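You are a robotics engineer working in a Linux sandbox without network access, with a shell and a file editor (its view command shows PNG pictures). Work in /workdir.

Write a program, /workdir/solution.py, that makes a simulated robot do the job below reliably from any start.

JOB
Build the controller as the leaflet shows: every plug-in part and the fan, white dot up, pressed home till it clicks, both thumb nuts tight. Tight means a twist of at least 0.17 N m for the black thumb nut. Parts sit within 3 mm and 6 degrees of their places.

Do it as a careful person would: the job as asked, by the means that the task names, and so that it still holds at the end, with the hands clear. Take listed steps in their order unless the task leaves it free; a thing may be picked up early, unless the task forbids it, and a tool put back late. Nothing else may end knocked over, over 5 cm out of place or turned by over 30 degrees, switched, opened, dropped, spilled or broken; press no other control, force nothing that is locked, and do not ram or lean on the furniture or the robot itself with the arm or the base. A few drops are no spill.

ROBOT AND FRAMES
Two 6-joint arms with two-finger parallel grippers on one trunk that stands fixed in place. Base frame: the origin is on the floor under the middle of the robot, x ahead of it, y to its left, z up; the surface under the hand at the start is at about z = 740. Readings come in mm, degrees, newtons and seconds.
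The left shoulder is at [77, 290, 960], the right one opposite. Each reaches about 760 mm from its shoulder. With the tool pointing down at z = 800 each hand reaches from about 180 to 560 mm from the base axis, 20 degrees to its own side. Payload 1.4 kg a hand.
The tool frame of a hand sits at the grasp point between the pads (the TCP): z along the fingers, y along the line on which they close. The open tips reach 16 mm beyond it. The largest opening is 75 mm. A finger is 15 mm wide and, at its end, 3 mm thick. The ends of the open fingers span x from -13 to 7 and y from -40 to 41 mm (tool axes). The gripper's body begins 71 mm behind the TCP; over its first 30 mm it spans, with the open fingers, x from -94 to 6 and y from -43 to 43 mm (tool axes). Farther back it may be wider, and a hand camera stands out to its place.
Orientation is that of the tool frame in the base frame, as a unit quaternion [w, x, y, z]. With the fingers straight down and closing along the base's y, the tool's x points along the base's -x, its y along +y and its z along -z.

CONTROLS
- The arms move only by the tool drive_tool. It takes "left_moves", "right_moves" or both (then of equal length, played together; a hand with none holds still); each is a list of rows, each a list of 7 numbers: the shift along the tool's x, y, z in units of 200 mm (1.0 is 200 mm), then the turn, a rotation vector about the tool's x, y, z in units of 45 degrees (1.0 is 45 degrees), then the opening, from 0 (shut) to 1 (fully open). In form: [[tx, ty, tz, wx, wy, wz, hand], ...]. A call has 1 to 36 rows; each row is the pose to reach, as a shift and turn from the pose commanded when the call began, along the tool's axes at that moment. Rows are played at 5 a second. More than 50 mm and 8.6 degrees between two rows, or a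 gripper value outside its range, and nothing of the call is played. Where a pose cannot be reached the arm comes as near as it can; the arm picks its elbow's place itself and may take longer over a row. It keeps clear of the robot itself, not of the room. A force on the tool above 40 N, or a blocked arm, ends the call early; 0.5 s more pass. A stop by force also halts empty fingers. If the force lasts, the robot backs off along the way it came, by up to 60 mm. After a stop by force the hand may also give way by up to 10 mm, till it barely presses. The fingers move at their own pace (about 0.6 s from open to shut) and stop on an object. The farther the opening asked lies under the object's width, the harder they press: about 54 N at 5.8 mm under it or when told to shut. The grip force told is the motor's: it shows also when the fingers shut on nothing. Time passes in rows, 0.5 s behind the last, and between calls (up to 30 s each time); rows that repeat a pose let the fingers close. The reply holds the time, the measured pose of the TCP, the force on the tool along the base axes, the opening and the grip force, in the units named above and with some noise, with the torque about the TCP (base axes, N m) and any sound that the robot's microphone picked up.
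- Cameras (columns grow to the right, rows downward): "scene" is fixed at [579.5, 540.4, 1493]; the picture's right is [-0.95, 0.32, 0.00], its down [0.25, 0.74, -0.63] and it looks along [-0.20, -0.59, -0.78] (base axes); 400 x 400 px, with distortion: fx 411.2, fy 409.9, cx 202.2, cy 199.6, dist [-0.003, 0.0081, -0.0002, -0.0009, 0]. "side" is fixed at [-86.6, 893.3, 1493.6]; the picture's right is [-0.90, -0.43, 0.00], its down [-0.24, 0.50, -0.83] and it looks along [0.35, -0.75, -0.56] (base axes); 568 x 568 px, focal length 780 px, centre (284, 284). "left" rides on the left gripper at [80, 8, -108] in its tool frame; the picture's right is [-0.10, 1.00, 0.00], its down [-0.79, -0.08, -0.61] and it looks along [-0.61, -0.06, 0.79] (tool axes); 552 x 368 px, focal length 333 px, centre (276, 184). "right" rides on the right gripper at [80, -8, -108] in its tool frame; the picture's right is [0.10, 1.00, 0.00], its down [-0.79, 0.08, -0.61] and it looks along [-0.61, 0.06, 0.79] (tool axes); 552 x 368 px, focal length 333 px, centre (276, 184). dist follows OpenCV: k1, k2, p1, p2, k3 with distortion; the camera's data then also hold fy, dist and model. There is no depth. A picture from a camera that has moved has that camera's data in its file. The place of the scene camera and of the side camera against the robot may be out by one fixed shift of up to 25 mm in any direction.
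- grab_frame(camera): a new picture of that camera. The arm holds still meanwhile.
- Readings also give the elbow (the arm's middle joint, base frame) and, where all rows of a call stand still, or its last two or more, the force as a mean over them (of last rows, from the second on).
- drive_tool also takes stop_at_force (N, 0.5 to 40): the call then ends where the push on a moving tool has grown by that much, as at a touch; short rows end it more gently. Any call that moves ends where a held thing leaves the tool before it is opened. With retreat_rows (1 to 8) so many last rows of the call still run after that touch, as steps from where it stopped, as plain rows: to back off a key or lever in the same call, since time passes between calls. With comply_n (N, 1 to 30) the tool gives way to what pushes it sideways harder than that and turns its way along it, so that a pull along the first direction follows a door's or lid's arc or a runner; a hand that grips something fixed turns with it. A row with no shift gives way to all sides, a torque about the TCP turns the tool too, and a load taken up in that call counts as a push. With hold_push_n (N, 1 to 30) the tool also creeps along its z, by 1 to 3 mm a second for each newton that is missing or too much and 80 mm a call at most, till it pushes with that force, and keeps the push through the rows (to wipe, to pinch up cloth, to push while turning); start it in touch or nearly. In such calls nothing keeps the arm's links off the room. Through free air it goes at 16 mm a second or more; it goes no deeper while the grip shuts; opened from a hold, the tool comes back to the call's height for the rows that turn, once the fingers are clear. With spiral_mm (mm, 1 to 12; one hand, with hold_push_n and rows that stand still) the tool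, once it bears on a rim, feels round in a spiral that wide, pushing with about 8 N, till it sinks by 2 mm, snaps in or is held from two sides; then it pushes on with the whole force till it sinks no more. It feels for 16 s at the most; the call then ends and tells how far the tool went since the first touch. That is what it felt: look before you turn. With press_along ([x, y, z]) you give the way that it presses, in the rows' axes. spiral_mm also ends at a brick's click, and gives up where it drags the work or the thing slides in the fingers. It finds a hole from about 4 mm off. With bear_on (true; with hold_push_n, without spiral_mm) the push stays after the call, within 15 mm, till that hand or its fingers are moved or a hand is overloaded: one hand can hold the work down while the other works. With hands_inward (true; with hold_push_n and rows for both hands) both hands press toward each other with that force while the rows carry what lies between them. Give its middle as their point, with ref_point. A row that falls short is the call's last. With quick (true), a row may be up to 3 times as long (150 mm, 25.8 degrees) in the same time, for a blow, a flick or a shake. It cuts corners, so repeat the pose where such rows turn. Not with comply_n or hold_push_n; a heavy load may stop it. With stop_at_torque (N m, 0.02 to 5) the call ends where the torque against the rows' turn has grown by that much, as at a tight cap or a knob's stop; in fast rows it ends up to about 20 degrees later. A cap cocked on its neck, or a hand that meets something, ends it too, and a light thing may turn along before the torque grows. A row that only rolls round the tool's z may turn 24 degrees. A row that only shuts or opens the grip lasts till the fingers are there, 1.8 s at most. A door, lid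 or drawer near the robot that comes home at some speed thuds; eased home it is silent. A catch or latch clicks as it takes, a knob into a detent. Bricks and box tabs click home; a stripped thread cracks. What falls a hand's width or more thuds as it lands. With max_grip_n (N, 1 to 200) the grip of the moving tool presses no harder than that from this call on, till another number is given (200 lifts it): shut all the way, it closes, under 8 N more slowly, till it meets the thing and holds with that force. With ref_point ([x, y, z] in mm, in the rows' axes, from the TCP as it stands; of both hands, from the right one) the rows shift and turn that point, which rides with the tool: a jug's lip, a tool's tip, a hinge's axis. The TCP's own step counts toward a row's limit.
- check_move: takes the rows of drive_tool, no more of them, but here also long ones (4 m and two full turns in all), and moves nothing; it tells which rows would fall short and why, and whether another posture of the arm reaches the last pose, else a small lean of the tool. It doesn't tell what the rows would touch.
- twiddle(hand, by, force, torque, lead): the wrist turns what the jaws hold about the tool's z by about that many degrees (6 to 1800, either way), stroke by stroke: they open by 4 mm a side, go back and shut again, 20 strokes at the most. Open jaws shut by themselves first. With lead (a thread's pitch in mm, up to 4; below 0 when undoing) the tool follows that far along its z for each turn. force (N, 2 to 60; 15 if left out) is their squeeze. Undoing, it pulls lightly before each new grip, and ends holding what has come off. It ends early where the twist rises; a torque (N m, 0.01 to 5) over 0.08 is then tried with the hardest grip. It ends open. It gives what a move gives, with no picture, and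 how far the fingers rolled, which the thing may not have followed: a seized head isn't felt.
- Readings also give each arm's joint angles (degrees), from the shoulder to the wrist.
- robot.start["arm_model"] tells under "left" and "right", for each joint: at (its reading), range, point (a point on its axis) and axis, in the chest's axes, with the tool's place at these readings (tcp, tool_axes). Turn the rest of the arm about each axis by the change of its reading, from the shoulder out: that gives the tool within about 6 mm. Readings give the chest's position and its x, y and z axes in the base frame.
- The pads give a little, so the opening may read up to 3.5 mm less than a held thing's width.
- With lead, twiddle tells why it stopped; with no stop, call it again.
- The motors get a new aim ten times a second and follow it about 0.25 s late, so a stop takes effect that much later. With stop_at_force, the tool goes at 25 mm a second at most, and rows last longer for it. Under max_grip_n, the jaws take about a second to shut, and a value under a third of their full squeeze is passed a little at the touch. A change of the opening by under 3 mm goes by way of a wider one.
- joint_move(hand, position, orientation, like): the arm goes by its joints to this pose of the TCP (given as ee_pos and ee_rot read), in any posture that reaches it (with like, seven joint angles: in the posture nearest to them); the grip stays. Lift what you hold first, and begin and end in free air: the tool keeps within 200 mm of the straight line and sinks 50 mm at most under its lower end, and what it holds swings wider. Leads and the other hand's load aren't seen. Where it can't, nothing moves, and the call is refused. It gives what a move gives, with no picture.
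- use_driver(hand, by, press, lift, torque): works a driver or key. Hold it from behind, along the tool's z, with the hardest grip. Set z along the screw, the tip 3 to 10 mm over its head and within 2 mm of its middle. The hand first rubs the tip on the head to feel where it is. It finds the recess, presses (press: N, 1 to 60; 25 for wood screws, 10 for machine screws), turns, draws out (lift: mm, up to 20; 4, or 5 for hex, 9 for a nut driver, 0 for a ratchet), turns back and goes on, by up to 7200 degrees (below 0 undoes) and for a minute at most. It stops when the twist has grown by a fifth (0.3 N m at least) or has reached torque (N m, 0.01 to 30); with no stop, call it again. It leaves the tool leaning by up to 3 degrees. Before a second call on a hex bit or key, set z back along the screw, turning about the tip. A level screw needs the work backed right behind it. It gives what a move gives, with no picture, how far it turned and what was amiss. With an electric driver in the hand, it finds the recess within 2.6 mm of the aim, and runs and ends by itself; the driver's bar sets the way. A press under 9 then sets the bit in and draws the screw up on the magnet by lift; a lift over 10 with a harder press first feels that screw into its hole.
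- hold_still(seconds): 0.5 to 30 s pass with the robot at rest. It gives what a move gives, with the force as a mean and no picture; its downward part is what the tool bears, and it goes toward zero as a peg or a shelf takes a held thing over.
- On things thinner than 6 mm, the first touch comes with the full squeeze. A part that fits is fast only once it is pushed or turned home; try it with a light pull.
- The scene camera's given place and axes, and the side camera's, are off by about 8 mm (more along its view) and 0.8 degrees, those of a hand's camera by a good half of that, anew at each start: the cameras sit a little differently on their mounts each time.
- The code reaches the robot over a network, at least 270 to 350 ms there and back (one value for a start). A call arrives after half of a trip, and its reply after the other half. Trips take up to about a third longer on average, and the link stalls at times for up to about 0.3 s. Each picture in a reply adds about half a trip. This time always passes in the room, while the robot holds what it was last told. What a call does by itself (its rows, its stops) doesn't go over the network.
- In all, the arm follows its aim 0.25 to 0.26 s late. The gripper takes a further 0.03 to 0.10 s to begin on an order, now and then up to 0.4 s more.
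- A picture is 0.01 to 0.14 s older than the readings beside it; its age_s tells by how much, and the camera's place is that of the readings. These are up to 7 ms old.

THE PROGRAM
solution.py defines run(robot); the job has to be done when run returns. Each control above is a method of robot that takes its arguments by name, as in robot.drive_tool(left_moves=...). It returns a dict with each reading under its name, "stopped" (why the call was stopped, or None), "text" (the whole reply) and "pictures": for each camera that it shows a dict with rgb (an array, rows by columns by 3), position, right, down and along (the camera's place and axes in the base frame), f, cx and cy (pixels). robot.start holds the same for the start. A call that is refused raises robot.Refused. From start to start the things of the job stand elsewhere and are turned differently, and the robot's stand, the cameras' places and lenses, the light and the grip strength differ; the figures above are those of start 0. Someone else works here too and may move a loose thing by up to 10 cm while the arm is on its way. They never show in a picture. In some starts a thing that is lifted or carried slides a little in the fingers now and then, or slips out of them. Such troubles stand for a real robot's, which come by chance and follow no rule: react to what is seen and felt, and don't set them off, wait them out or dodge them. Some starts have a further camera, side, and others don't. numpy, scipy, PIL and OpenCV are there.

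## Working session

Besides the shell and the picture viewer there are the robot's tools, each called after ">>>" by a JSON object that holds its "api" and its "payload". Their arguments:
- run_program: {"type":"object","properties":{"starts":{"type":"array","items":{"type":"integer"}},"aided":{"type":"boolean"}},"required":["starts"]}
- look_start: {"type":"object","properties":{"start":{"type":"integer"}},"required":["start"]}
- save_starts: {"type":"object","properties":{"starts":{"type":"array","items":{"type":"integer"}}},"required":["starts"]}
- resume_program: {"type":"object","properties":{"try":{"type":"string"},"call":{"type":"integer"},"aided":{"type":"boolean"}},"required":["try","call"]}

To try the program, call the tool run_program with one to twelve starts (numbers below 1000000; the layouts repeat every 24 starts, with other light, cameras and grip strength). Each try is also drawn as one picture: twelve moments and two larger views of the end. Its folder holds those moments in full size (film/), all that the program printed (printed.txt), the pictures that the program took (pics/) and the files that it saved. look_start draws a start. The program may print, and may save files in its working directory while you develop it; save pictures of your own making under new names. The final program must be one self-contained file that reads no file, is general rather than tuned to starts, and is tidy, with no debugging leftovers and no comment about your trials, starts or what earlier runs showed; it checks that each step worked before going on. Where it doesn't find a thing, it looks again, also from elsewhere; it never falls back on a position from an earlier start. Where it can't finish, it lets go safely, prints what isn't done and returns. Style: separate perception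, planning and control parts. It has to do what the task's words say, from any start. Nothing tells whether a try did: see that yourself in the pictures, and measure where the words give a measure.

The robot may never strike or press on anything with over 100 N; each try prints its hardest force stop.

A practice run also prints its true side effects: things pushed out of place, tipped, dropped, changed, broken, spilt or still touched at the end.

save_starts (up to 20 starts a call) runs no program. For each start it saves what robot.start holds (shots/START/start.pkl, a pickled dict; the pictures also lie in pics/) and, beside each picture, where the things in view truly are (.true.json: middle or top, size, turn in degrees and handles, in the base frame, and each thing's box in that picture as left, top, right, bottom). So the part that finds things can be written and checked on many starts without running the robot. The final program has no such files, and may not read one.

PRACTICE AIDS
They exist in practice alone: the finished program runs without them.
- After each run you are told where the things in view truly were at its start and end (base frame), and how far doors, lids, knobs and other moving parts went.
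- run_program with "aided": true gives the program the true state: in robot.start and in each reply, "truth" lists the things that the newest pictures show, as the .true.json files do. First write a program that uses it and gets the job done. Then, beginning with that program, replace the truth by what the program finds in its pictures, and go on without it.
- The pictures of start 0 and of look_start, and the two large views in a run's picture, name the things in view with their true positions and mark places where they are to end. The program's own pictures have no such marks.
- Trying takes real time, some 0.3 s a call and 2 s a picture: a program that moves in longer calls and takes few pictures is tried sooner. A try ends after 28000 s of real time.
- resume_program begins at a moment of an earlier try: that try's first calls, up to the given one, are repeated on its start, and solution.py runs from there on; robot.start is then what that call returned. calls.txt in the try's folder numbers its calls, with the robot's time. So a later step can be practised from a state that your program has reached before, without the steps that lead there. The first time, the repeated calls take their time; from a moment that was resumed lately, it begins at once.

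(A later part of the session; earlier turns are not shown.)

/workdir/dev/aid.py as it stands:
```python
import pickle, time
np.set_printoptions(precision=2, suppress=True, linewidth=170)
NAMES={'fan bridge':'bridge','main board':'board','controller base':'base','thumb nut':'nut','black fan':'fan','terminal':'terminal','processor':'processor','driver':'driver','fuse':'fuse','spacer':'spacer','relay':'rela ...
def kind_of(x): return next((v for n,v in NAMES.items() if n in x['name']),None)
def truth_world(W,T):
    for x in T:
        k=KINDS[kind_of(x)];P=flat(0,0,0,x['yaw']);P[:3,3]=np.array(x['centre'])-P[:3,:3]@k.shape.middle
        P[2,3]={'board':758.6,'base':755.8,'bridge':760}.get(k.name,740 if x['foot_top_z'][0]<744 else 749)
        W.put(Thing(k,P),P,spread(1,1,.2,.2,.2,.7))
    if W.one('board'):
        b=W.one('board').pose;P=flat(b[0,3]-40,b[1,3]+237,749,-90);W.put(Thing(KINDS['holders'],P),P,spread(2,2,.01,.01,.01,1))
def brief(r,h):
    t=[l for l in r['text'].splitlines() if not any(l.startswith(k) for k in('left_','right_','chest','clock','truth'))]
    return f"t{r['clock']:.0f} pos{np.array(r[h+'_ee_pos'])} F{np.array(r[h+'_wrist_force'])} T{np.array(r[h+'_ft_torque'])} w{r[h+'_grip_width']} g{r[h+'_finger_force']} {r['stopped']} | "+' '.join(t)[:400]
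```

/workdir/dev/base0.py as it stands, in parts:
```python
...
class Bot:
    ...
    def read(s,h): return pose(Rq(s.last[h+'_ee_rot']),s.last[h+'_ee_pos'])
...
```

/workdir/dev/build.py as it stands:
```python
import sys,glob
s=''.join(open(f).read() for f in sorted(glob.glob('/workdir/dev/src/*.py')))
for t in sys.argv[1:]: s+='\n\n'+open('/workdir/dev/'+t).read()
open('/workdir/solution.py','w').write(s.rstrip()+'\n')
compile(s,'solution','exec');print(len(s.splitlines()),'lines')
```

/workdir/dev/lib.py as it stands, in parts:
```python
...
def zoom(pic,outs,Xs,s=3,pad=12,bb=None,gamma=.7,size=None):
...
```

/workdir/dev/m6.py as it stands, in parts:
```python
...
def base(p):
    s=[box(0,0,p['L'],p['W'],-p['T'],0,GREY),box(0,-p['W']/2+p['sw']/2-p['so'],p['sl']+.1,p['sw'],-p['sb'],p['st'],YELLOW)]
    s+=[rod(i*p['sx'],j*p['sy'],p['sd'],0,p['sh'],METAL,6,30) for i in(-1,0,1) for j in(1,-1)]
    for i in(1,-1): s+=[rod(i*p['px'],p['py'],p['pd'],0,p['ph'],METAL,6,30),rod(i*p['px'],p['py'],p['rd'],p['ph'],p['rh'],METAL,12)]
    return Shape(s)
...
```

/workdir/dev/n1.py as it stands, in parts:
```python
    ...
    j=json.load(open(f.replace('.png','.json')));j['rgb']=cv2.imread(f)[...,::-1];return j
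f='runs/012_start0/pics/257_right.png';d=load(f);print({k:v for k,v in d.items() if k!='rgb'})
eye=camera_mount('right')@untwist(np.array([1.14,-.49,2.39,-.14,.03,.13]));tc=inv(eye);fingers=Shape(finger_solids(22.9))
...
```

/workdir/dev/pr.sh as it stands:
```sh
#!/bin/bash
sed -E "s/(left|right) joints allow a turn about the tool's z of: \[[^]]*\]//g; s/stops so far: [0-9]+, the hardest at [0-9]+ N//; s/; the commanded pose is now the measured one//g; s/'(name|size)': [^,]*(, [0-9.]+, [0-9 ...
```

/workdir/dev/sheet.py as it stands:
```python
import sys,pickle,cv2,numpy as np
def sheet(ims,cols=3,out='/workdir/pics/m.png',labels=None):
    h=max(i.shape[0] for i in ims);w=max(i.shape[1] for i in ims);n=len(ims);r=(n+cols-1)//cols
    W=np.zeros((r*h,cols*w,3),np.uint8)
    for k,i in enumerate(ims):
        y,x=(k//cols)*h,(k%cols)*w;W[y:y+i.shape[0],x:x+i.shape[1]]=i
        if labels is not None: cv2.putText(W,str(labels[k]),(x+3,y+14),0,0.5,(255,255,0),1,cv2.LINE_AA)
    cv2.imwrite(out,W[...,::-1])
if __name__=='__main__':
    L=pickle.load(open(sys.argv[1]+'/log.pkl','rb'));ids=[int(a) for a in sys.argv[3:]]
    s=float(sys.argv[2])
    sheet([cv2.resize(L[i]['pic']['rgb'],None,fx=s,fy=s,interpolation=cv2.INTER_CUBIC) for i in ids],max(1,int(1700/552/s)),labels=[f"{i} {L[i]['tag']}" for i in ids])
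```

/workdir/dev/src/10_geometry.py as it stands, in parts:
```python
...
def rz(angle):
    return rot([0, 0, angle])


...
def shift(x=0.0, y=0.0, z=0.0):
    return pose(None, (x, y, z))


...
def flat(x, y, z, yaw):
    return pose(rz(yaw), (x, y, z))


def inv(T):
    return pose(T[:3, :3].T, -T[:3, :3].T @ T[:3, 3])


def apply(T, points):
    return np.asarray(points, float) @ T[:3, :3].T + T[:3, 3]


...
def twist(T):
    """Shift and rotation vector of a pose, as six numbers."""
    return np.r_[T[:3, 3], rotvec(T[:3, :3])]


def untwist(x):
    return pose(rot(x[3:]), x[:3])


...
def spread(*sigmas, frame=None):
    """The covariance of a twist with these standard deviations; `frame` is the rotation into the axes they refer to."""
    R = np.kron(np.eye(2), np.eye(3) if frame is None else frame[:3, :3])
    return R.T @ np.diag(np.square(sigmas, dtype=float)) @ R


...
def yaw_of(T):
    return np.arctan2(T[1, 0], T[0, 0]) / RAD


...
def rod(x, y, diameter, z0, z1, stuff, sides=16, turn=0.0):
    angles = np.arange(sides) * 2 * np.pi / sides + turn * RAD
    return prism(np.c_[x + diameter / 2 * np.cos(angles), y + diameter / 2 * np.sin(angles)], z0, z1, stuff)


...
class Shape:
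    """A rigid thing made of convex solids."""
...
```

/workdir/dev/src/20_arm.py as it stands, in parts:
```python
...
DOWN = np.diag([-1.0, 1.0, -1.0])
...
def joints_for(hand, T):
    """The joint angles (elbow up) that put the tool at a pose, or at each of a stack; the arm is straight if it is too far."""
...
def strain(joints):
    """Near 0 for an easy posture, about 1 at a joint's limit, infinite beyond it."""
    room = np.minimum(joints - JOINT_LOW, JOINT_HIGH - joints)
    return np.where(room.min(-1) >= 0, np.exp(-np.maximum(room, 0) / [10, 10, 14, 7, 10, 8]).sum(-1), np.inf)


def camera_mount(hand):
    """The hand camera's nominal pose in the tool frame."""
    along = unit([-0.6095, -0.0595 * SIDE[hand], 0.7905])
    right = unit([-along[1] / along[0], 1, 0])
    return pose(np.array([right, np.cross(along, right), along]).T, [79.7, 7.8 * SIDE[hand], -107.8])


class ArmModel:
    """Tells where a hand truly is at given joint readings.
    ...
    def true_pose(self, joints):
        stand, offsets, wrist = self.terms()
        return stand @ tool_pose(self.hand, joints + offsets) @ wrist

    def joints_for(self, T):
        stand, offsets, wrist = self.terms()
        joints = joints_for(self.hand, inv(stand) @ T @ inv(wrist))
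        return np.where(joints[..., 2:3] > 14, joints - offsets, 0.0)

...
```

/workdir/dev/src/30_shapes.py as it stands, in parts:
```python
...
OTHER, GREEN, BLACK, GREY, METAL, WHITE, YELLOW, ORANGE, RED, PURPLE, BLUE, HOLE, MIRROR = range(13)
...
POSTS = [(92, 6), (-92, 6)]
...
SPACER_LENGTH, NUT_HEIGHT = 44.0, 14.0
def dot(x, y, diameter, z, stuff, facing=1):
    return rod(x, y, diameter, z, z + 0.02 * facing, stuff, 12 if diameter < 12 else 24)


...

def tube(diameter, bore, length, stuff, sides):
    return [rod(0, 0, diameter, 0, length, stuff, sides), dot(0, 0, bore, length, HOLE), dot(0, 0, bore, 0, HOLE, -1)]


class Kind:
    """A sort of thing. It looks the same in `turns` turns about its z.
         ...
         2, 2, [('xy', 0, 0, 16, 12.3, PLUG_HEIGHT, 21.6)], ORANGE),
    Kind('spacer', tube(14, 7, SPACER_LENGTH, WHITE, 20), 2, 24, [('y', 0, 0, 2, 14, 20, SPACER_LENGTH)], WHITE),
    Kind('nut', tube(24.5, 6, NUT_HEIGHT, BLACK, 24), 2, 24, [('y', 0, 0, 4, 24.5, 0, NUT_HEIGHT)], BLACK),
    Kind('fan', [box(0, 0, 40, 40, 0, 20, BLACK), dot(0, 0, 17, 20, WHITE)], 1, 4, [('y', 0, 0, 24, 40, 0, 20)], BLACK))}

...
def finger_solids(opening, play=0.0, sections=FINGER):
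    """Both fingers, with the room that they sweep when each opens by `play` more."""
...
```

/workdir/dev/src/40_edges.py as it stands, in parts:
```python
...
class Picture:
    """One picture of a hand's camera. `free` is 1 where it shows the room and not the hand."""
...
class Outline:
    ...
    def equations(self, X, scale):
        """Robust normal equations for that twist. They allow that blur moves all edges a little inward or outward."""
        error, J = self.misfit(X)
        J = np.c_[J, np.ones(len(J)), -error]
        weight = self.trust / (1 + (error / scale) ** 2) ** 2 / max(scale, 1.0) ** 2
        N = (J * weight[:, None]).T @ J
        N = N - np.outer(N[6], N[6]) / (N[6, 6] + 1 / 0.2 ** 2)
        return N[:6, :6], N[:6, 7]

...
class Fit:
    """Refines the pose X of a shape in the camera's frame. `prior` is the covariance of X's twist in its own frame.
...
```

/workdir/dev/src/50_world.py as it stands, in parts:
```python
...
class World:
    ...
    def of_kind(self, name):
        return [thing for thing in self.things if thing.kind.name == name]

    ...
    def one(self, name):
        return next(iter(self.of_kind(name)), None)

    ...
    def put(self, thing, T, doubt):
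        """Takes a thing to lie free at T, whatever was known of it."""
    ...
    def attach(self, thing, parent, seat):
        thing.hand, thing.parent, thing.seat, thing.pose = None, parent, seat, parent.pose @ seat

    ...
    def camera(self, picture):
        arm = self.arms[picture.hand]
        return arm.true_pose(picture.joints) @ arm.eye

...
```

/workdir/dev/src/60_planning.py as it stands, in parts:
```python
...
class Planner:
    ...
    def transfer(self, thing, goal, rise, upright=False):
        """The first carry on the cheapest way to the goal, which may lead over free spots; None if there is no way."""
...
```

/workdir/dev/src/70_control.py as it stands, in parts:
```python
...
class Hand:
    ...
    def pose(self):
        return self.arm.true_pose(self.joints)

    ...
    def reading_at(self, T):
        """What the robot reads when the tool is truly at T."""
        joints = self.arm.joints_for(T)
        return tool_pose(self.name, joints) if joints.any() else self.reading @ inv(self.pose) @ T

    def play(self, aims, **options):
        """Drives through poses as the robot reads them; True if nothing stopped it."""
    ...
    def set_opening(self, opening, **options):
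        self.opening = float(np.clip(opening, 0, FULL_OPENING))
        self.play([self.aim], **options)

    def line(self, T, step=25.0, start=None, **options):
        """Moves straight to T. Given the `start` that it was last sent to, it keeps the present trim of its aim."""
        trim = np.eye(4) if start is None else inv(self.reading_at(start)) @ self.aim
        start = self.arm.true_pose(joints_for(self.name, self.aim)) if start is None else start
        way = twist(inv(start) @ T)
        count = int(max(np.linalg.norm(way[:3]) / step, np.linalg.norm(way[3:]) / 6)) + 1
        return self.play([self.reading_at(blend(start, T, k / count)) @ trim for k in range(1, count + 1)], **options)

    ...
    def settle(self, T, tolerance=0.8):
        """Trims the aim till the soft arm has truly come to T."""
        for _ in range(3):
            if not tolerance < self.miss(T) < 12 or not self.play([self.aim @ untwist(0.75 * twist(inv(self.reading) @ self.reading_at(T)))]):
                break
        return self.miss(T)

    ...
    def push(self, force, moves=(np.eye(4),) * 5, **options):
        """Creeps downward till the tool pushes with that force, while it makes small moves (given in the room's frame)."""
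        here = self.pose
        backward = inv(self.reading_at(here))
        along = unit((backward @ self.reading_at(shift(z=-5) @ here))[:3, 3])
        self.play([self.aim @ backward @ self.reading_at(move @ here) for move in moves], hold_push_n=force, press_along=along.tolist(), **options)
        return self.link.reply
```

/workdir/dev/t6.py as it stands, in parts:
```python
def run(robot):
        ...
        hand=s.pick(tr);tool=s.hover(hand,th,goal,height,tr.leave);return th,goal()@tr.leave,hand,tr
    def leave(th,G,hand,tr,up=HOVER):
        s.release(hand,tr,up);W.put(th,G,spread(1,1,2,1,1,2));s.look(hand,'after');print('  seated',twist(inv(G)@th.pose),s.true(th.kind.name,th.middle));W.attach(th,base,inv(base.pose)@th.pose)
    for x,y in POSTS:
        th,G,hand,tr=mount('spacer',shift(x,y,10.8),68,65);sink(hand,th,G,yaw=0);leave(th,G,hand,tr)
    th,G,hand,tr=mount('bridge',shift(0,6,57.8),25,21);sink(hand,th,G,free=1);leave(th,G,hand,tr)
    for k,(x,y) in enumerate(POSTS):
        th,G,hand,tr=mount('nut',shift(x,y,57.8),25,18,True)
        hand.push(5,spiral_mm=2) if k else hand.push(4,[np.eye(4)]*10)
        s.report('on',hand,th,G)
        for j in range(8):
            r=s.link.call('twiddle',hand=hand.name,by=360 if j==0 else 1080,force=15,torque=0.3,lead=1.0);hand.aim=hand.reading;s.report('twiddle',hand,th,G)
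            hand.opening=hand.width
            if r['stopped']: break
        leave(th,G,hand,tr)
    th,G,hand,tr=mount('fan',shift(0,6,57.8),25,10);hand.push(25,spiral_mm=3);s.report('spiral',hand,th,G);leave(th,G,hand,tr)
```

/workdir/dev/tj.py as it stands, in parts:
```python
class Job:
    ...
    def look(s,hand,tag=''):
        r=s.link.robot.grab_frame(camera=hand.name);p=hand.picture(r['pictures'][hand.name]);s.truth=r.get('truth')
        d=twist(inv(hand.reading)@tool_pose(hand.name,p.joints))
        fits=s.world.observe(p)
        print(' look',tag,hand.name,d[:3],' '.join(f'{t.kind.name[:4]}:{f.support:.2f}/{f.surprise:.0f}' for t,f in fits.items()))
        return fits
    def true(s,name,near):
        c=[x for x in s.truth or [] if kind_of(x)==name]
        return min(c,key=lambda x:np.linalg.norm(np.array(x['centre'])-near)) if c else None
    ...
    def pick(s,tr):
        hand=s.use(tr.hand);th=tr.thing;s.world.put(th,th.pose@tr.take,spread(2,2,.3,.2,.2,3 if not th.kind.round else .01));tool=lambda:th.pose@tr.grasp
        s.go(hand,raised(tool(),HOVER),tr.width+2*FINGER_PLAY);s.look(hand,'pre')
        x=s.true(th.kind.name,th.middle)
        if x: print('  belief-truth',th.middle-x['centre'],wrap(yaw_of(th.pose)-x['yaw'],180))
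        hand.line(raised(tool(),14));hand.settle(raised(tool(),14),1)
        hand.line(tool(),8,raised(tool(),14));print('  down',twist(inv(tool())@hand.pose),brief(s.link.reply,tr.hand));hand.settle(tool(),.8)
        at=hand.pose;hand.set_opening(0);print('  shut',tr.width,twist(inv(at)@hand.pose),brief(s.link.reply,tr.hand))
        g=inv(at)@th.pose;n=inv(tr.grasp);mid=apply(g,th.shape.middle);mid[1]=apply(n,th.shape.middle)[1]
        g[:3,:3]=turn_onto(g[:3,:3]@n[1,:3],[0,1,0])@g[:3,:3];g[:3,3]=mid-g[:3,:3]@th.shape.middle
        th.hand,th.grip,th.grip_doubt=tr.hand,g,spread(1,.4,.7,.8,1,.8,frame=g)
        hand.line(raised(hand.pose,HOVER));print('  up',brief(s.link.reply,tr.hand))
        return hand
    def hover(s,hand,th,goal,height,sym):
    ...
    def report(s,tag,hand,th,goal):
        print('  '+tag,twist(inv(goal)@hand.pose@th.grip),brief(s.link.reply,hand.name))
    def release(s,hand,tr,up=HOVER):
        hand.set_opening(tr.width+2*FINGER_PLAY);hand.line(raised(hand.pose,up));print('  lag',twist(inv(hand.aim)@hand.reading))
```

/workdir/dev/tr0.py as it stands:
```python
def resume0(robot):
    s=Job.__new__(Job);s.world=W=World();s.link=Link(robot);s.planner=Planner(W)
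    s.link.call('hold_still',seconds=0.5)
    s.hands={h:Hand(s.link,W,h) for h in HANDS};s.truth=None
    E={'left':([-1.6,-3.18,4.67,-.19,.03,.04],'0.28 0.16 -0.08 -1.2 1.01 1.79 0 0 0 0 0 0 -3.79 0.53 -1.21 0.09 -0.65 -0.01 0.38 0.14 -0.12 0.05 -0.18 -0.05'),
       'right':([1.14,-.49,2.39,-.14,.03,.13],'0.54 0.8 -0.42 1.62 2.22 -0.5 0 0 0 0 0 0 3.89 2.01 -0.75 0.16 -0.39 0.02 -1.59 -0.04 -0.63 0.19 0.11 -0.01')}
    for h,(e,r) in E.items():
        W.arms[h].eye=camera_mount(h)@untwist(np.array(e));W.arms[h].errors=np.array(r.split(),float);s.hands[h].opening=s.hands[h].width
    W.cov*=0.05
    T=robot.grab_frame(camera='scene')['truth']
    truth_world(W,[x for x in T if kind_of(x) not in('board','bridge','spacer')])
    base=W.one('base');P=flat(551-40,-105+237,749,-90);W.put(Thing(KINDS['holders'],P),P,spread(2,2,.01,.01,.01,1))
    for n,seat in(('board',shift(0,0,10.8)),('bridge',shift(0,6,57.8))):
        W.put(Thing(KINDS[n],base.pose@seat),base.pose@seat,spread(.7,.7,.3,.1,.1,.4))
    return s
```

View /workdir/pics/m.png

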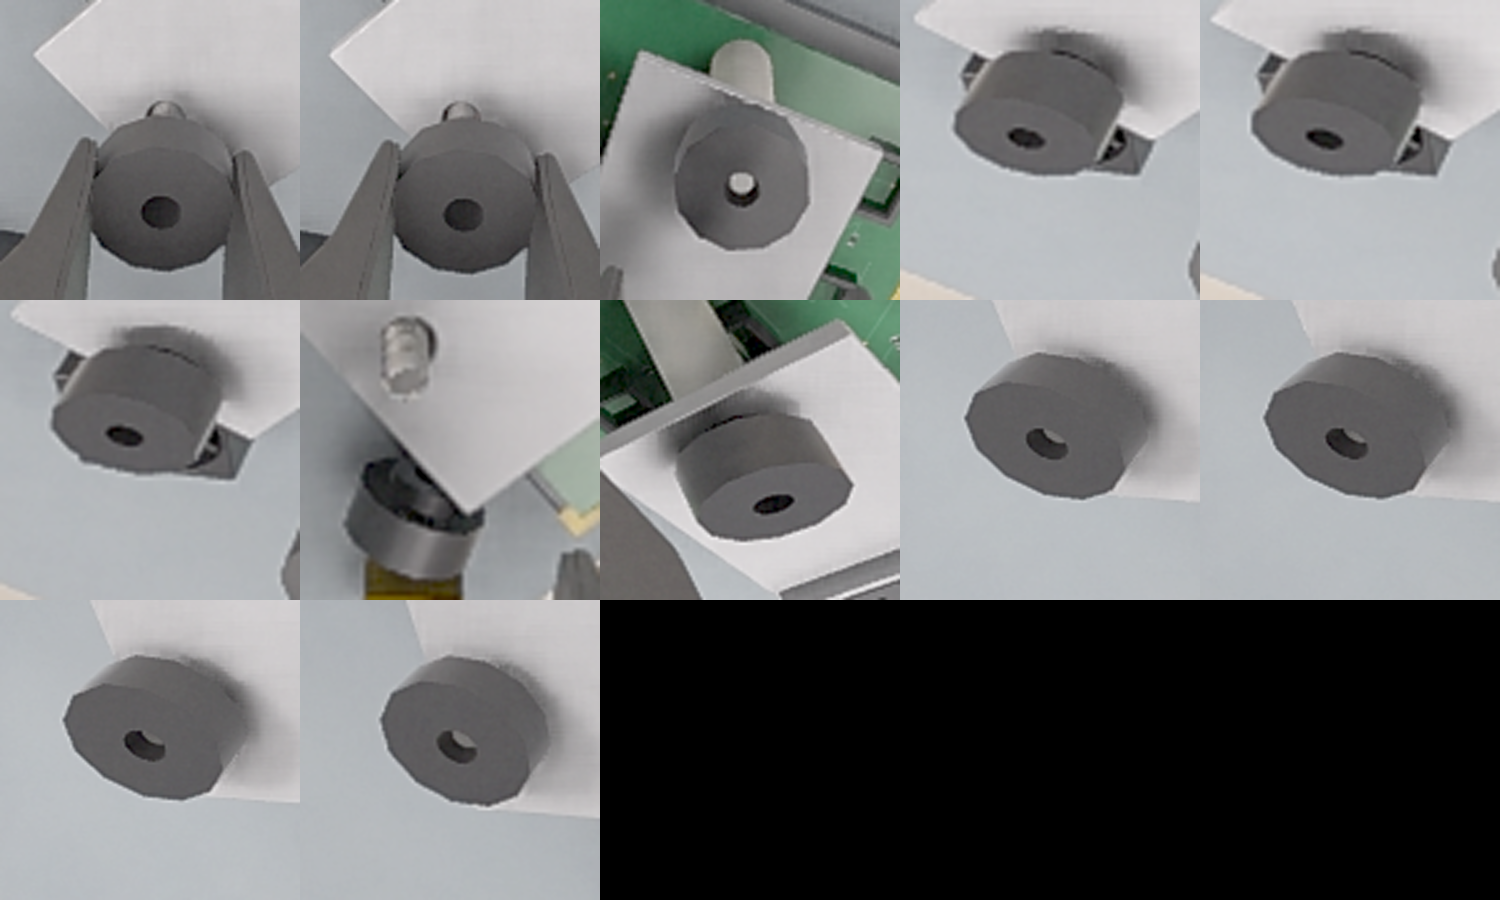

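```bash
cd /workdir; cat > dev/n2.py <<'EOF'
from lib import *
import json
def load(f):
    j=json.load(open(f.replace('.png','.json')));j['rgb']=cv2.imread(f)[...,::-1];return j
eye=camera_mount('right')@untwist(np.array([1.14,-.49,2.39,-.14,.03,.13]));tc=inv(eye);fingers=Shape(finger_solids(22.9))
def nut(D,z0,n=12): return Shape([rod(0,0,D,z0,14,BLACK,n,15),rod(0,0,14,0,z0,BLACK,12),dot(0,0,6.4,14,HOLE)])
for z0 in(2,3,4,5):
    sh=nut(24,z0);out=[]
    p=Picture(load('runs/012_start0/pics/257_right.png'));g=pose(DOWN,[0,0,17])
    fit=Fit(p,sh,tc@g,spread(5,.5,5,1,1,1),[(fingers,tc)]);print(z0,'held',apply(eye@fit.pose,[0,0,7]),round(fit.support,2),end=' | ')
    arm=ArmModel('right');arm.eye=eye;arm.errors=np.array('0.54 0.8 -0.42 1.62 2.22 -0.5 0 0 0 0 0 0 3.89 2.01 -0.75 0.16 -0.39 0.02 -1.59 -0.04 -0.63 0.19 0.11 -0.01'.split(),float)
    ims=[]
    for n in(274,292,305,317,333):
        fs=glob.glob(f'runs/011_start0/pics/{n}_right.png')
        if not fs: continue
        p=Picture(load(fs[0]));C=arm.true_pose(joints_for('right',p.camera@inv(camera_mount('right'))))@eye
        best=max((Fit(p,sh,inv(C)@flat(417,-165,817,a),spread(4,4,4,.5,.5,5)) for a in(0,10,20)),key=lambda f:f.support)
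        print(n,(C@best.pose)[:3,3],round(best.support,2),end=' ');ims.append(zoom(p,[best.outline],[best.pose],size=(350,350),gamma=.5))
    print()
    if z0==4: sheet(ims,5)
EOF
rm -f pics/m.png; python3 dev/n2.py
```

```text
2 held [-0.9  -0.08  9.6 ] 0.68 | 292 [ 416.68 -166.8   816.56] 0.79 305 [ 416.71 -167.35  816.97] 0.76 317 [ 414.22 -162.03  819.14] 0.69 333 [ 416.91 -165.02  817.39] 0.82 
3 held [ 0.44 -0.16  8.09] 0.69 | 292 [ 416.12 -164.8   817.52] 0.8 305 [ 416.44 -168.68  817.58] 0.82 317 [ 414.94 -162.76  818.31] 0.77 333 [ 415.71 -163.87  819.08] 0.92 
4 held [ 1.78 -0.27  6.58] 0.69 | 292 [ 415.44 -163.44  818.2 ] 0.82 305 [ 416.09 -170.16  818.29] 0.85 317 [ 414.04 -161.91  819.3 ] 0.83 333 [ 414.41 -162.61  820.91] 0.96 
5 held [ 3.08 -0.36  5.11] 0.66 | 292 [ 415.35 -163.22  818.31] 0.75 305 [ 416.05 -170.34  818.37] 0.78 317 [ 413.66 -161.58  819.73] 0.74 333 [ 413.28 -161.54  822.49] 0.88 
```

View /workdir/pics/m.png

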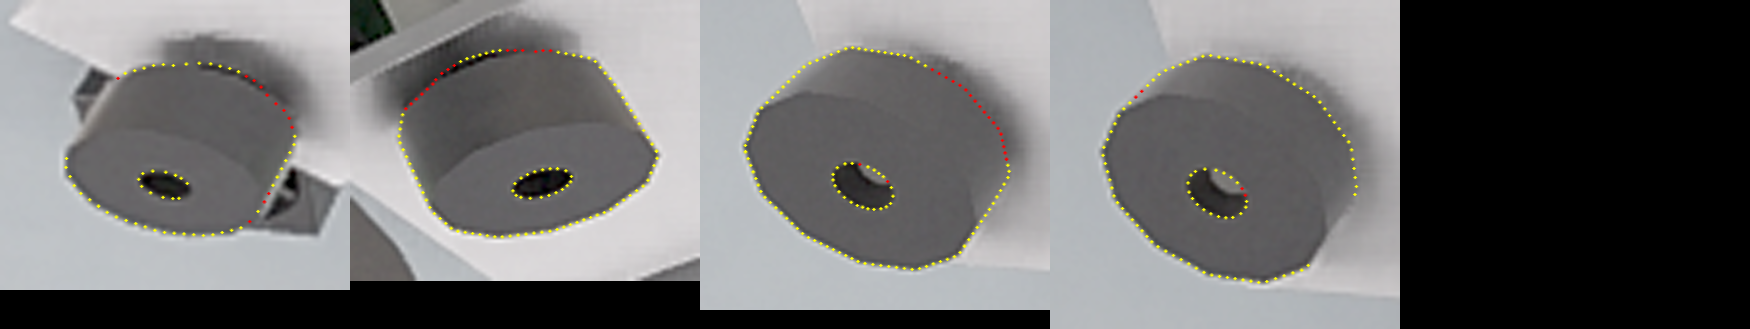

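```bash
cd /workdir/dev; python3 - <<'EOF'
import re
p='src/30_shapes.py';s=open(p).read()
s=s.replace("""    Kind('nut', tube(24.5, 6, NUT_HEIGHT, BLACK, 24), 2, 24, [('y', 0, 0, 4, 24.5, 0, NUT_HEIGHT)], BLACK),
""","""    Kind('nut', [rod(0, 0, 24.5, 4, NUT_HEIGHT, BLACK, 12, 15), rod(0, 0, 14, 0, 4, BLACK, 12, 15), *bore(6.4, NUT_HEIGHT)],
         2, 24, [('y', 0, 0, 4, 23.7, 4, NUT_HEIGHT)], BLACK),
""")
s=s.replace("""def tube(diameter, bore, length, stuff, sides):
    return [rod(0, 0, diameter, 0, length, stuff, sides), dot(0, 0, bore, length, HOLE), dot(0, 0, bore, 0, HOLE, -1)]
""","""def bore(diameter, length):
    return [dot(0, 0, diameter, length, HOLE), dot(0, 0, diameter, 0, HOLE, -1)]
""")
s=s.replace("tube(14, 7, SPACER_LENGTH, WHITE, 20), 2, 24, [","[rod(0, 0, 14, 0, SPACER_LENGTH, WHITE, 20), *bore(7, SPACER_LENGTH)],\n         2, 24, [")
open(p,'w').write(s)
p='src/40_edges.py';s=open(p).read()
s=s.replace("1 / 0.2 ** 2)","1 / 0.3 ** 2)");open(p,'w').write(s)
p='src/70_control.py';s=open(p).read()
s=s.replace("""        self.play([self.aim @ backward @ self.reading_at(move @ here) for move in moves], hold_push_n=force, press_along=along.tolist(), **options)
""","""        aims = [self.aim @ backward @ self.reading_at(move @ here) for move in moves]
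        if self.play(aims, hold_push_n=force, press_along=along.tolist(), **options) and 'spiral_mm' not in options:
            self.aim = aims[-1] @ shift(*along * ((inv(aims[-1]) @ self.reading)[:3, 3] @ along + 2))
""")
open(p,'w').write(s)
p='tj.py';s=open(p).read()
s=s.replace("g=inv(at)@th.pose;","g=inv(hand.pose)@th.pose;");open(p,'w').write(s)
EOF
cat > t7.py <<'EOF'
def peck(s,hand,th,G,tool,tip,off=(0,0,0),turning=0):
    for k in range(25):
        r=0.55*np.sqrt(k);a=k*2.4;D=G@flat(off[0]+r*np.cos(a),off[1]+r*np.sin(a),0,off[2]+turning*r*np.sin(k*1.7))@inv(G)
        T=D@tool(tip+3.5)
        hand.line(T);hand.settle(T,1.0);at=twist(inv(G)@hand.pose@th.grip)
        hand.push(2,[np.eye(4)]*5);now=twist(inv(G)@hand.pose@th.grip);r=s.link.reply
        print(f'  peck {k} t{r["clock"]:.0f}',at[[0,1,2,5]],now[[0,1,2,5]],r[hand.name+'_wrist_force'],r[hand.name+'_ft_torque'])
        if now[2]<tip-3.5: return True
def run(robot):
    s=resume0(robot);W=s.world;base=W.one('base');nuts=W.of_kind('nut')
    def tell(tag,hand,th,G):
        s.report(tag,hand,th,G)
        T=robot.grab_frame(camera='scene')['truth'];s.truth=T
        x=s.true('nut',G[:3,3]);b=s.true('base',0)
        print('     nut',x and (x['centre'],x['yaw'],x['tilt']),'base',b and (b['centre'],b['yaw']))
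    for k,(x,y) in enumerate(POSTS):
        th=nuts.pop();goal=lambda:base.pose@shift(x,y,57.8);tr=s.planner.transfer(th,goal(),25,True);print('== nut',tr.hand,tr.final,tr.grasp[:3,3])
        hand=s.pick(tr)
        G=goal();yaws=np.arange(-360,360,5.);tools=np.array([G@shift(0,0,4)@pose(rz(a))@inv(th.grip) for a in yaws]);ok=np.isfinite(strain(hand.arm.joints_for(tools)))
        runs=[g for g in np.split(np.arange(len(ok)),np.flatnonzero(np.diff(ok))+1) if ok[g[0]]];g=max(runs,key=len);hi,lo=yaws[g[-1]]-5,yaws[g[0]]+5;print('range',lo,hi)
        tool=s.hover(hand,th,goal,18,pose(rz(hi)));G=goal()
        peck(s,hand,th,G@pose(rz(hi)),tool,13.7,(2,0,0) if k else (0,0,0));hand.push(3);tell('on',hand,th,G)
        grip=th.grip;z=(hand.pose@grip)[2,3]-G[2,3];centre=(inv(G)@hand.pose@grip)[:2,3]
        at=lambda a,z:G@shift(*centre,z)@pose(rz(a))@inv(grip)
        for j in range(16):
            n=int((hi-lo)/8)+1;A=np.linspace(hi,lo,n+1)
            hand.opening=0
            ok=hand.play([hand.reading_at(at(a,z-(hi-a)/360-(1.5 if j==0 else 0))) for a in A[1:]],stop_at_torque=0.12)
            z-=(hi-lo)/360;tell(f'stroke {j} z{z:.1f}',hand,th,G)
            if not ok: break
            hand.opening=33;B=np.linspace(lo,hi,int((hi-lo)/20)+2)
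            rows=[hand.reading_at(at(lo,z))]*2+[hand.reading_at(at(a,z)) for a in B[1:]]
            try: hand.play(rows)
            except robot.Refused as e: print(e);hand.play(rows,quick=True)
            hand.settle(at(hi,z),1);b=twist(inv(at(hi,z))@hand.pose)
            hand.set_opening(0);print('     back',b[:3],'shut',twist(inv(at(hi,z))@hand.pose)[:3],hand.width)
        a=yaw_of(inv(G)@hand.pose@grip);a=lo+(a-lo+20)%360-20
        if a-lo<60:
            hand.opening=33;hand.play([hand.aim]*2+[hand.reading_at(at(b,z)) for b in np.linspace(a,hi,30)]);hand.set_opening(0);a=hi
        for j in range(14 if k==0 else 5):
            a-=3;hand.play([hand.reading_at(at(a,z))]*3);tell(f'tight {a:.0f}',hand,th,G)
        s.release(hand,tr);W.put(th,G,spread(1,1,2,1,1,2));s.look(hand,'after');print('  seated',twist(inv(G)@th.pose));W.attach(th,base,inv(base.pose)@th.pose)
EOF
python3 build.py aid.py tj.py tr0.py t7.py
```

```text
1328 lines
```

>>> {"api": "resume_program", "payload": {"try": "011_start0", "call": 198, "aided": true}}

```text
start 0: the program ran to its end; ended at 1035 s after 395 calls; force stops 0; side effects: none; picture: runs/014_start0/film.png
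truly, at the start (base frame, mm): grey controller base middle [411.0, -73.0, 788.0], turned -90.0 degrees; green main board middle [551.0, -105.0, 768.0], turned -90.0 degrees; white spacer middle [350.0, 204.0, 771.0], turned 10.0 degrees; white spacer middle [318.0, -196.0, 762.0], turned 159.0 degrees; grey fan bridge middle [377.0, -309.0, 761.0], turned -90.0 degrees; processor module middle [325.0, 287.0, 749.0], turned -14.0 degrees; purple driver module middle [522.0, 210.0, 759.0], turned 82.0 degrees; purple driver module middle [607.0, 195.0, 759.0], turned 104.0 degrees; purple driver module middle [473.0, 159.0, 759.0], turned 160.0 degrees; yellow relay middle [358.0, 67.0, 760.0], turned -130.0 degrees; red fuse middle [375.0, 136.0, 759.0], turned -20.0 degrees; orange terminal middle [304.0, -67.0, 751.0], turned -30.0 degrees; orange terminal middle [439.0, 202.0, 760.0], turned 117.0 degrees; black thumb nut middle [573.0, -259.0, 756.0], turned -153.0 degrees; black thumb nut middle [583.0, -364.0, 756.0], turned 148.0 degrees; black fan middle [448.0, -271.0, 759.0], turned 37.0 degrees
truly, at the end (base frame, mm): grey controller base middle [411.0, -73.0, 788.0], turned -90.0 degrees; green main board middle [412.0, -73.0, 776.0], turned -90.0 degrees; white spacer middle [417.0, 19.0, 789.0], turned -120.0 degrees; white spacer middle [417.0, -165.0, 789.0], turned -155.0 degrees; grey fan bridge middle [417.0, -74.0, 816.0], turned -90.0 degrees; processor module middle [325.0, 287.0, 749.0], turned -14.0 degrees; purple driver module middle [522.0, 210.0, 759.0], turned 82.0 degrees; purple driver module middle [607.0, 195.0, 759.0], turned 104.0 degrees; purple driver module middle [473.0, 159.0, 759.0], turned 160.0 degrees; yellow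 relay middle [358.0, 67.0, 760.0], turned -130.0 degrees; red fuse middle [375.0, 136.0, 759.0], turned -20.0 degrees; orange terminal middle [304.0, -67.0, 751.0], turned -30.0 degrees; orange terminal middle [439.0, 202.0, 760.0], turned 117.0 degrees; black thumb nut middle [416.0, 63.0, 756.0], turned 47.0 degrees; black thumb nut middle [421.0, -134.0, 822.0], turned -168.0 degrees; black fan middle [448.0, -271.0, 759.0], turned 37.0 degrees

  stroke 9 z9.0 [ 3.42 -7.7   7.38 -0.36 -0.13 20.78] t1012 pos[407.9  21.1 846.3] F[ 1.6  1.6 -0.3] T[-0.03  0.02  0.01] w0.0 g41.5 None | right joints allow a turn about the tool's z of: [10.0, -230.0]
     nut ([416.0, 63.0, 756.0], 47.0, 0) base ([411.0, -73.0, 788.0], -90.0)
     back [0.03 0.67 0.16] shut [ 0.75 -3.31  0.24] 5.0
  stroke 10 z8.4 [   1.33   -4.53    9.16    0.16    0.69 -134.21] t1020 pos[407.4  23.1 843.2] F[0.2 0.2 0.4] T[ 0.   -0.03  0.  ] w0.0 g41.8 stopped in row 4 (right hand): the held thing left the tool; the commanded pose is now the measured one | right joints allow a turn about the tool's z of: [210.0, -30.0] stopped in row 4 (right hand): the held thing left the tool; the commanded pose is now the measured one
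     nut ([416.0, 63.0, 756.0], 47.0, 0) base ([411.0, -73.0, 788.0], -90.0)
  tight -137 [   1.7    -3.71   10.16   -0.16    0.69 -136.47] t1022 pos[408.3  22.7 844.2] F[-0.9 -2.3  0. ] T[ 0.01 -0.02 -0.02] w0.0 g41.1 None | right joints allow a turn about the tool's z of: [210.0, -30.0]
     nut ([416.0, 63.0, 756.0], 47.0, 0) base ([411.0, -73.0, 788.0], -90.0)
  tight -140 [   1.9    -3.26    9.91   -0.07    0.52 -139.23] t1024 pos[408.8  22.6 843.9] F[-0.6 -1.2 -0.3] T[-0.01 -0.02  0.01] w0.0 g41.2 None | right joints allow a turn about the tool's z of: [200.0, -30.0]
     nut ([416.0, 63.0, 756.0], 47.0, 0) base ([411.0, -73.0, 788.0], -90.0)
  tight -143 [   0.84   -3.13   10.09   -0.51    0.91 -142.57] t1026 pos[408.9  23.6 844.1] F[-0.4 -0.4  0.4] T[ 0.03 -0.02 -0.02] w0.0 g41.9 None | right joints allow a turn about the tool's z of: [200.0, -30.0]
     nut ([416.0, 63.0, 756.0], 47.0, 0) base ([411.0, -73.0, 788.0], -90.0)
  tight -146 [   1.64   -4.41    9.37   -0.1     0.43 -145.54] t1028 pos[407.7  23.  843.3] F[-0.2  0.4  0.7] T[ 0.   -0.01  0.04] w0.0 g40.8 None | right joints allow a turn about the tool's z of: [200.0, -40.0]
     nut ([416.0, 63.0, 756.0], 47.0, 0) base ([411.0, -73.0, 788.0], -90.0)
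  tight -149 [   0.76   -3.35   10.51   -0.67    0.68 -148.32] t1030 pos[408.8  23.8 844.5] F[-1.7 -1.1 -0.5] T[ 0.   -0.02  0.  ] w0.0 g41.3 None | right joints allow a turn about the tool's z of: [200.0, -40.0]
     nut ([416.0, 63.0, 756.0], 47.0, 0) base ([411.0, -73.0, 788.0], -90.0)
  lag [-0.83 -0.93 -0.37  0.04 -0.16 -0.26]
 look after right [ 0.89 -0.52  0.3 ] hold:0.95/1 base:0.98/4 boar:0.77/2 nut:0.20/2 term:0.84/0 driv:0.94/0 driv:0.87/0 rela:0.94/0 term:0.84/0
  seated [0. 0. 0. 0. 0. 0.]
```

```bash
cd /workdir; dev/pr.sh 014_start0 | sed -E 's/pos\[[^]]*\]//; s/ base \(.*//; s/ (None|\|) *$//' | grep -v -E 'look|tight' | cut -c1-150 | awk '/^== nut/{n++;c=0} {c++} c<(n==1?42:34)'
```

```text
== nut right True [-0. 0. 19.79]
 belief-truth [-0.53 -0.03 0.01] -75.0000048491051
 down [ 0.67 -0.04 -0.19 -0.3 -0.13 -0.02] t405  F[ 0.6 0.6 -0.1] T[0.01 0.04 0.01] w31.7 g0.0
 shut 23.7 [ 0.03 0.42 -0.38 -0.16 0.02 0. ] t410  F[ 3.3 -1.4 0.4] T[ 0. 0.03 -0.03] w22.6 g53.9
 up t411  F[-0.5 0.3 -0.3] T[0.02 0.01 0.03] w22.6 g54.5
range 0.0 225.0
 grip change [-1.77 -0.19 -0.72 -0.18 0.16 0.21] miss [ 0.16 0.32 2.08 0.16 -0.42 -0.08]
 belief-truth [1.03 1.1 0.83] -72.05595677792334 0 [('base', array([-0.32, 0.75, -0.39])), ('board', array([ 0.45, -0.12, -0.25]))]
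 grip change [ 0.1 -0.03 -0.06 -0.11 -0.23 0.19] miss [ 0.27 -0.28 -0.34 -0.09 0.36 -0.22]
 belief-truth [ 0.49 -0.05 0.46] -72.1881729406665 0 [('base', array([-0.31, 0.8 , -0.39])), ('board', array([ 0.45, -0.09, -0.29]))]
 peck 0 t433 [ 0.2 -0.05 18.02 0.04] [ 0.08 -0.03 12.76 -0.07] [1.3, 0.3, -0.8] [-0.01, 0.01, 0.01]
 peck 1 t438 [-0.62 1.07 16.88 -0.22] [-0.36 0.89 14.85 -0.07] [0.3, 0.2, 0.5] [0.0, -0.03, -0.02]
 peck 2 t441 [ 0.33 -1.28 17.45 -0.08] [ 0.14 -0.88 15.15 -0.07] [-0.4, 0.0, 1.0] [0.0, 0.02, -0.04]
 peck 3 t446 [ 0.3 1.09 17.3 -0.07] [ 0.8 1.92 14.81 0.04] [-0.5, 0.0, 0.2] [-0.01, -0.03, -0.02]
 peck 4 t450 [-0.73 0.17 17.99 -0.07] [-0.3 0.78 13.79 -0.06] [0.1, 1.0, 0.3] [-0.03, -0.01, -0.02]
 peck 5 t453 [ 1.85 -0.7 16.91 0.19] [ 2.01 -1.15 15.79 0.19] [-0.6, 1.0, 0.5] [-0.02, 0.01, 0.02]
 peck 6 t457 [ 0.2 0.82 17. -0.07] [ 0.17 2.26 14. -0.06] [-1.4, -0.6, -0.8] [0.0, 0.02, -0.04]
 peck 7 t463 [-0.66 -1.46 18.09 -0.07] [-0.62 -0.31 14.08 -0.07] [-0.1, 0.5, -0.1] [-0.02, -0.04, 0.04]
 peck 8 t468 [ 1.7 1.27 16.62 -0.06] [ 1.44 1.65 14.2 -0.22] [0.5, 0.3, 4.9] [0.01, 0.03, 0.05]
 peck 9 t472 [-0.94 0.67 17.29 -0.07] [-1.52 0.91 15.06 -0.07] [-0.3, 0.9, 0.6] [-0.01, 0.0, -0.01]
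 peck 10 t476 [ 1.01 -1.8 17.46 0.18] [ 1.2 -1.43 14.26 0.19] [0.4, -1.3, -0.1] [-0.01, 0.05, -0.01]
 peck 11 t480 [ 1.04 1.97 17.49 0.04] [ 1.22 2.87 14.8 -0.07] [-1.5, 0.0, 0.2] [0.0, -0.03, 0.04]
 peck 12 t487 [-1.21 -0.1 15.9 0.09] [-1.54 -0.06 12.78 0.04] [1.0, -0.3, 0.7] [-0.02, 0.01, 0.02]
 peck 13 t492 [ 1.93 -0.53 17.61 -0.07] [ 2.16 0.08 14.99 -0.07] [0.1, 1.1, 0.3] [0.01, 0.02, 0.01]
 peck 14 t498 [-1.55 1.57 18.28 -0.07] [-1.85 1.38 15.04 -0.07] [-0.5, -0.1, 0.1] [-0.01, 0.0, 0.0]
 peck 15 t505 [ 0.3 -1.33 16.4 -0.06] [-0.11 -1.75 14.59 -0.06] [-0.4, -0.5, 1.2] [0.01, 0.01, 0.0]
 peck 16 t510 [ 1.92 1.89 17.01 0.04] [ 2.26 2.8 14.71 0.04] [-0.9, -0.1, 0.5] [0.01, 0.0, -0.02]
 peck 17 t515 [-2.17 0.37 17.26 0.04] [-1.89 0.22 13.35 0.04] [-0.9, 0.4, 1.2] [-0.01, 0.04, 0.02]
 peck 18 t519 [ 1.89 -2.18 17.28 0.04] [ 2.58 -1.4 15.11 0.04] [-0.4, -0.3, 0.0] [-0.01, -0.04, 0.0]
 peck 19 t524 [ 0.28 1.85 17.79 -0.22] [ 0.32 3.22 14.8 -0.22] [-0.1, -1.3, -1.2] [0.01, 0.0, -0.03]
 peck 20 t529 [-0.62 -1.57 17.28 0.04] [-0.48 -0.65 12.5 0.09] [0.6, 0.4, 0.3] [0.02, -0.04, 0.01]
 peck 21 t535 [ 2.66 0.09 17.41 0.04] [ 3.09 1.12 13.82 0.04] [0.2, 0.6, 2.4] [0.01, 0.03, 0.01]
 peck 22 t540 [-2.41 1.24 17.36 0.04] [-2.18 1. 15.44 0.03] [0.2, 0.4, 0.0] [0.0, 0.05, 0.0]
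 peck 23 t545 [ 0.51 -2.1 17.61 -0.06] [ 0.76 -1.8 14.63 -0.06] [0.2, 0.5, 0.7] [-0.03, -0.01, -0.02]
 peck 24 t552 [ 0.94 0.35 18.86 -0.08] [ 1.68 1.86 15.97 0.03] [0.5, 0.2, -0.2] [0.02, 0.05, 0.0]
 on [ 0.23 -1.68 13.66 0.06 0.45 -134.97] t554  F[0.3 1.2 4.9] T[ 0. 0.03 -0.01] w22.3 g54.2
 nut ([415.0, -164.0, 835.0], 25.0, 0)
 stroke 0 z13.0 [-3.39 0.3 13.5 0.75 0.46 0.38] t561  F[0.5 0.2 4.9] T[-0.07 -0.02 0.02] w22.3 g54.7
 nut ([418.0, -161.0, 835.0], 160.0, 1)
 back [0.29 0.17 0.14] shut [0.84 0.75 0.17] 0.0
 stroke 1 z12.4 [-1.06 -2.65 12.38 0.02 -0.11 0.41] t577  F[-0.5 -0.1 -0.2] T[-0.01 -0.01 0.02] w0.0 g38.0
== nut right True [ 0. 0. 22.79]
 belief-truth [ 0. -0.3 0.04] 59.999996401246676
 down [-0.31 -0.19 -1.31 -0.04 -0.14 0.13] t709  F[ 0.5 -0.2 0.1] T[0.01 0.03 0.02] w32.0 g0.0
 shut 23.7 [ 0.28 -0.21 -0. -0. -0. 0. ] t711  F[ 1.2 -1. 2.3] T[0. 0.05 0.02] w22.9 g53.9
 up t713  F[ 2.6 -0.4 -1. ] T[-0.03 -0.03 0. ] w22.9 g54.3
range -340.0 -120.0
 grip change [ 1.76 -0.19 -1.85 -0.11 -1.51 -0.16] miss [-4.69 -0.63 -0.27 0.49 1. 0.15]
 belief-truth [-0.71 0.88 1.12] 61.1982093159844 1 [('base', array([-0.31, 0.66, -0.32])), ('board', array([ 0.28, -0.06, -0.28]))]
 grip change [ 0.08 0.01 -0.22 0.15 0.35 -0.19] miss [-0.95 -0.5 -1.62 0. -0.47 0.29]
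 belief-truth [0.55 0.68 0.87] 61.36787554451681 1 [('base', array([-0.31, 0.58, -0.28])), ('board', array([ 0.3 , 0.07, -0.46]))]
 grip change [ 0.09 0.01 -0.09 0.01 -0.16 -0.03] miss [-0.26 0.51 1.35 0.02 0.06 -0.25]
 belief-truth [ 0.3 -0.05 0.83] 61.83284638080764 1 [('base', array([-0.31, 0.55, -0.24])), ('board', array([ 0.3 , 0.22, -0.58]))]
 peck 0 t743 [ 2.37 -0.34 17.44 -0.25] [ 2.17 0.79 14.88 -0.24] [-1.3, -1.6, 1.9] [0.01, -0.02, 0.02]
 peck 1 t749 [ 1.51 0.46 17.72 0. ] [ 1.84 0.55 15.53 0. ] [-0.1, 0.5, 1.1] [-0.03, 0.0, -0.03]
 peck 2 t752 [ 2.15 -0.36 17.61 0.22] [ 1.58 0.76 14.89 0.12] [1.5, 2.2, 5.3] [-0.03, 0.03, 0.01]
 peck 3 t756 [ 2.78 1.63 17.45 0.22] [ 2.75 2.27 15.09 0.12] [-0.4, 0.8, 3.8] [-0.01, 0.0, 0.02]
 peck 4 t760 [ 0.77 -0.49 17.75 0. ] [ 0.78 0.36 14.85 0. ] [-0.3, 1.3, 5.2] [-0.01, 0.01, 0.02]
 peck 5 t766 [ 2.6 -0.82 18.13 0. ] [ 3.07 0.69 14.76 0.01] [0.7, 2.1, 5.0] [0.0, 0.01, 0.0]
 peck 6 t773 [ 2.63 2.88 15.96 0.34] [ 2.36 2.95 15.46 0.23] [0.1, 0.0, 1.2] [0.01, 0.02, 0.02]
 peck 7 t779 [ 1.46 -1.78 17.75 -0.14] [ 1.93 -0.47 14.94 0. ] [-0.2, 0.1, 3.8] [0.01, 0.03, 0.01]
 peck 8 t784 [ 3.47 0.41 17.65 0.11] [ 3.42 1.84 15.14 0. ] [1.0, 1.9, 3.9] [-0.01, 0.02, 0.01]
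 peck 9 t790 [ 0.36 0.35 18.05 0. ] [ 0.27 1.77 15.08 0.01] [-1.1, -2.1, 2.3] [-0.04, 0.0, 0.01]
 peck 10 t793 [ 2.76 -0.69 17.24 0.34] [ 3.68 0.66 14.99 0.48] [-0.5, -0.5, 1.5] [0.01, -0.01, 0.01]
 peck 11 t799 [ 2.67 2.21 17.94 0. ] [ 2.94 2.38 14.95 0. ] [0.5, 1.1, 4.5] [0.01, 0.0, 0.01]
 peck 12 t803 [ 0.7 -0.84 17.74 0.22] [ 0.33 0.3 14.56 0.23] [-1.5, -1.7, 2.9] [0.05, 0.01, -0.07]
 peck 13 t809 [ 3.98 0.01 18.24 -0.14] [ 4.33 0.33 14.94 -0.14] [0.1, 1.2, 2.2] [-0.04, 0.01, -0.01]
 peck 14 t816 [ 1.35 2.45 16.86 0.23] [ 0.66 2.57 14.89 -0.13] [0.5, 1.9, 7.2] [-0.04, 0.04, 0.02]
 peck 15 t819 [ 2.17 -1.72 17.45 0.34] [ 1.94 -0.71 14.8 0.34] [0.2, 1.4, 4.4] [0.0, 0.01, 0.0]
 peck 16 t825 [ 4.78 0.87 19.69 -0. ] [ 4.25 2.15 15.23 -0.14] [0.4, 1.0, 2.0] [0.01, -0.03, -0.01]
 peck 17 t829 [ 0.35 0.57 17.75 0.11] [ 0.31 0.29 15.14 0.11] [-0.3, -1.6, 0.3] [-0.05, 0.01, 0.0]
 peck 18 t834 [ 3.73 -1.44 18.13 0. ] [ 4.41 -0.45 14.98 0.01] [-0.9, 0.9, 2.8] [-0.03, 0.02, -0.01]
 peck 19 t841 [ 2.22 3.4 16.95 0.23] [ 2.3 4.03 15.35 0.23] [0.6, 0.6, 3.6] [0.01, 0.04, 0.01]
 peck 20 t847 [ 0.42 -1.96 17.63 -0.14] [ 0.92 -0.43 14.59 0.01] [-1.0, -0.3, 3.5] [-0.01, 0.03, 0.01]
```

```bash
cd /workdir/dev; python3 - <<'EOF'
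p='t7.py';s=open(p).read()
s=s.replace("T=D@tool(tip+3.5)","T=D@tool(tip+3)").replace("hand.push(2,[np.eye(4)]*5)","hand.push(4,[np.eye(4)]*10)").replace("range(25)","range(12)").replace("tip-3.5","tip-2.5")
s=s.replace("""        peck(s,hand,th,G@pose(rz(hi)),tool,13.7,(2,0,0) if k else (0,0,0));hand.push(3);tell('on',hand,th,G)
""","""        if k==0:
            for off in((0,0,0),(1.5,0,0),(0,-1.5,0)): peck(s,hand,th,G@pose(rz(hi)),tool,14.5,off)
        else:
            for off in((2,0,0),(-1,2,0),(0,-2.5,0),(0,0,0)):
                T=shift(*off)@tool(17.5);hand.line(T);hand.settle(T,1);hand.push(6,spiral_mm=4);s.report('spiral',hand,th,G@pose(rz(hi)))
        hand.push(3);tell('on',hand,th,G)
        if (hand.pose@th.grip)[2,3]-G[2,3]>12: return
""")
s=s.replace("            if not ok: break\n","            if not ok or hand.width<5: break\n").replace("        a=yaw_of","        if hand.width<5: return\n        a=yaw_of")
open(p,'w').write(s)
EOF
python3 build.py aid.py tj.py tr0.py t7.py
```

```text
1335 lines
```

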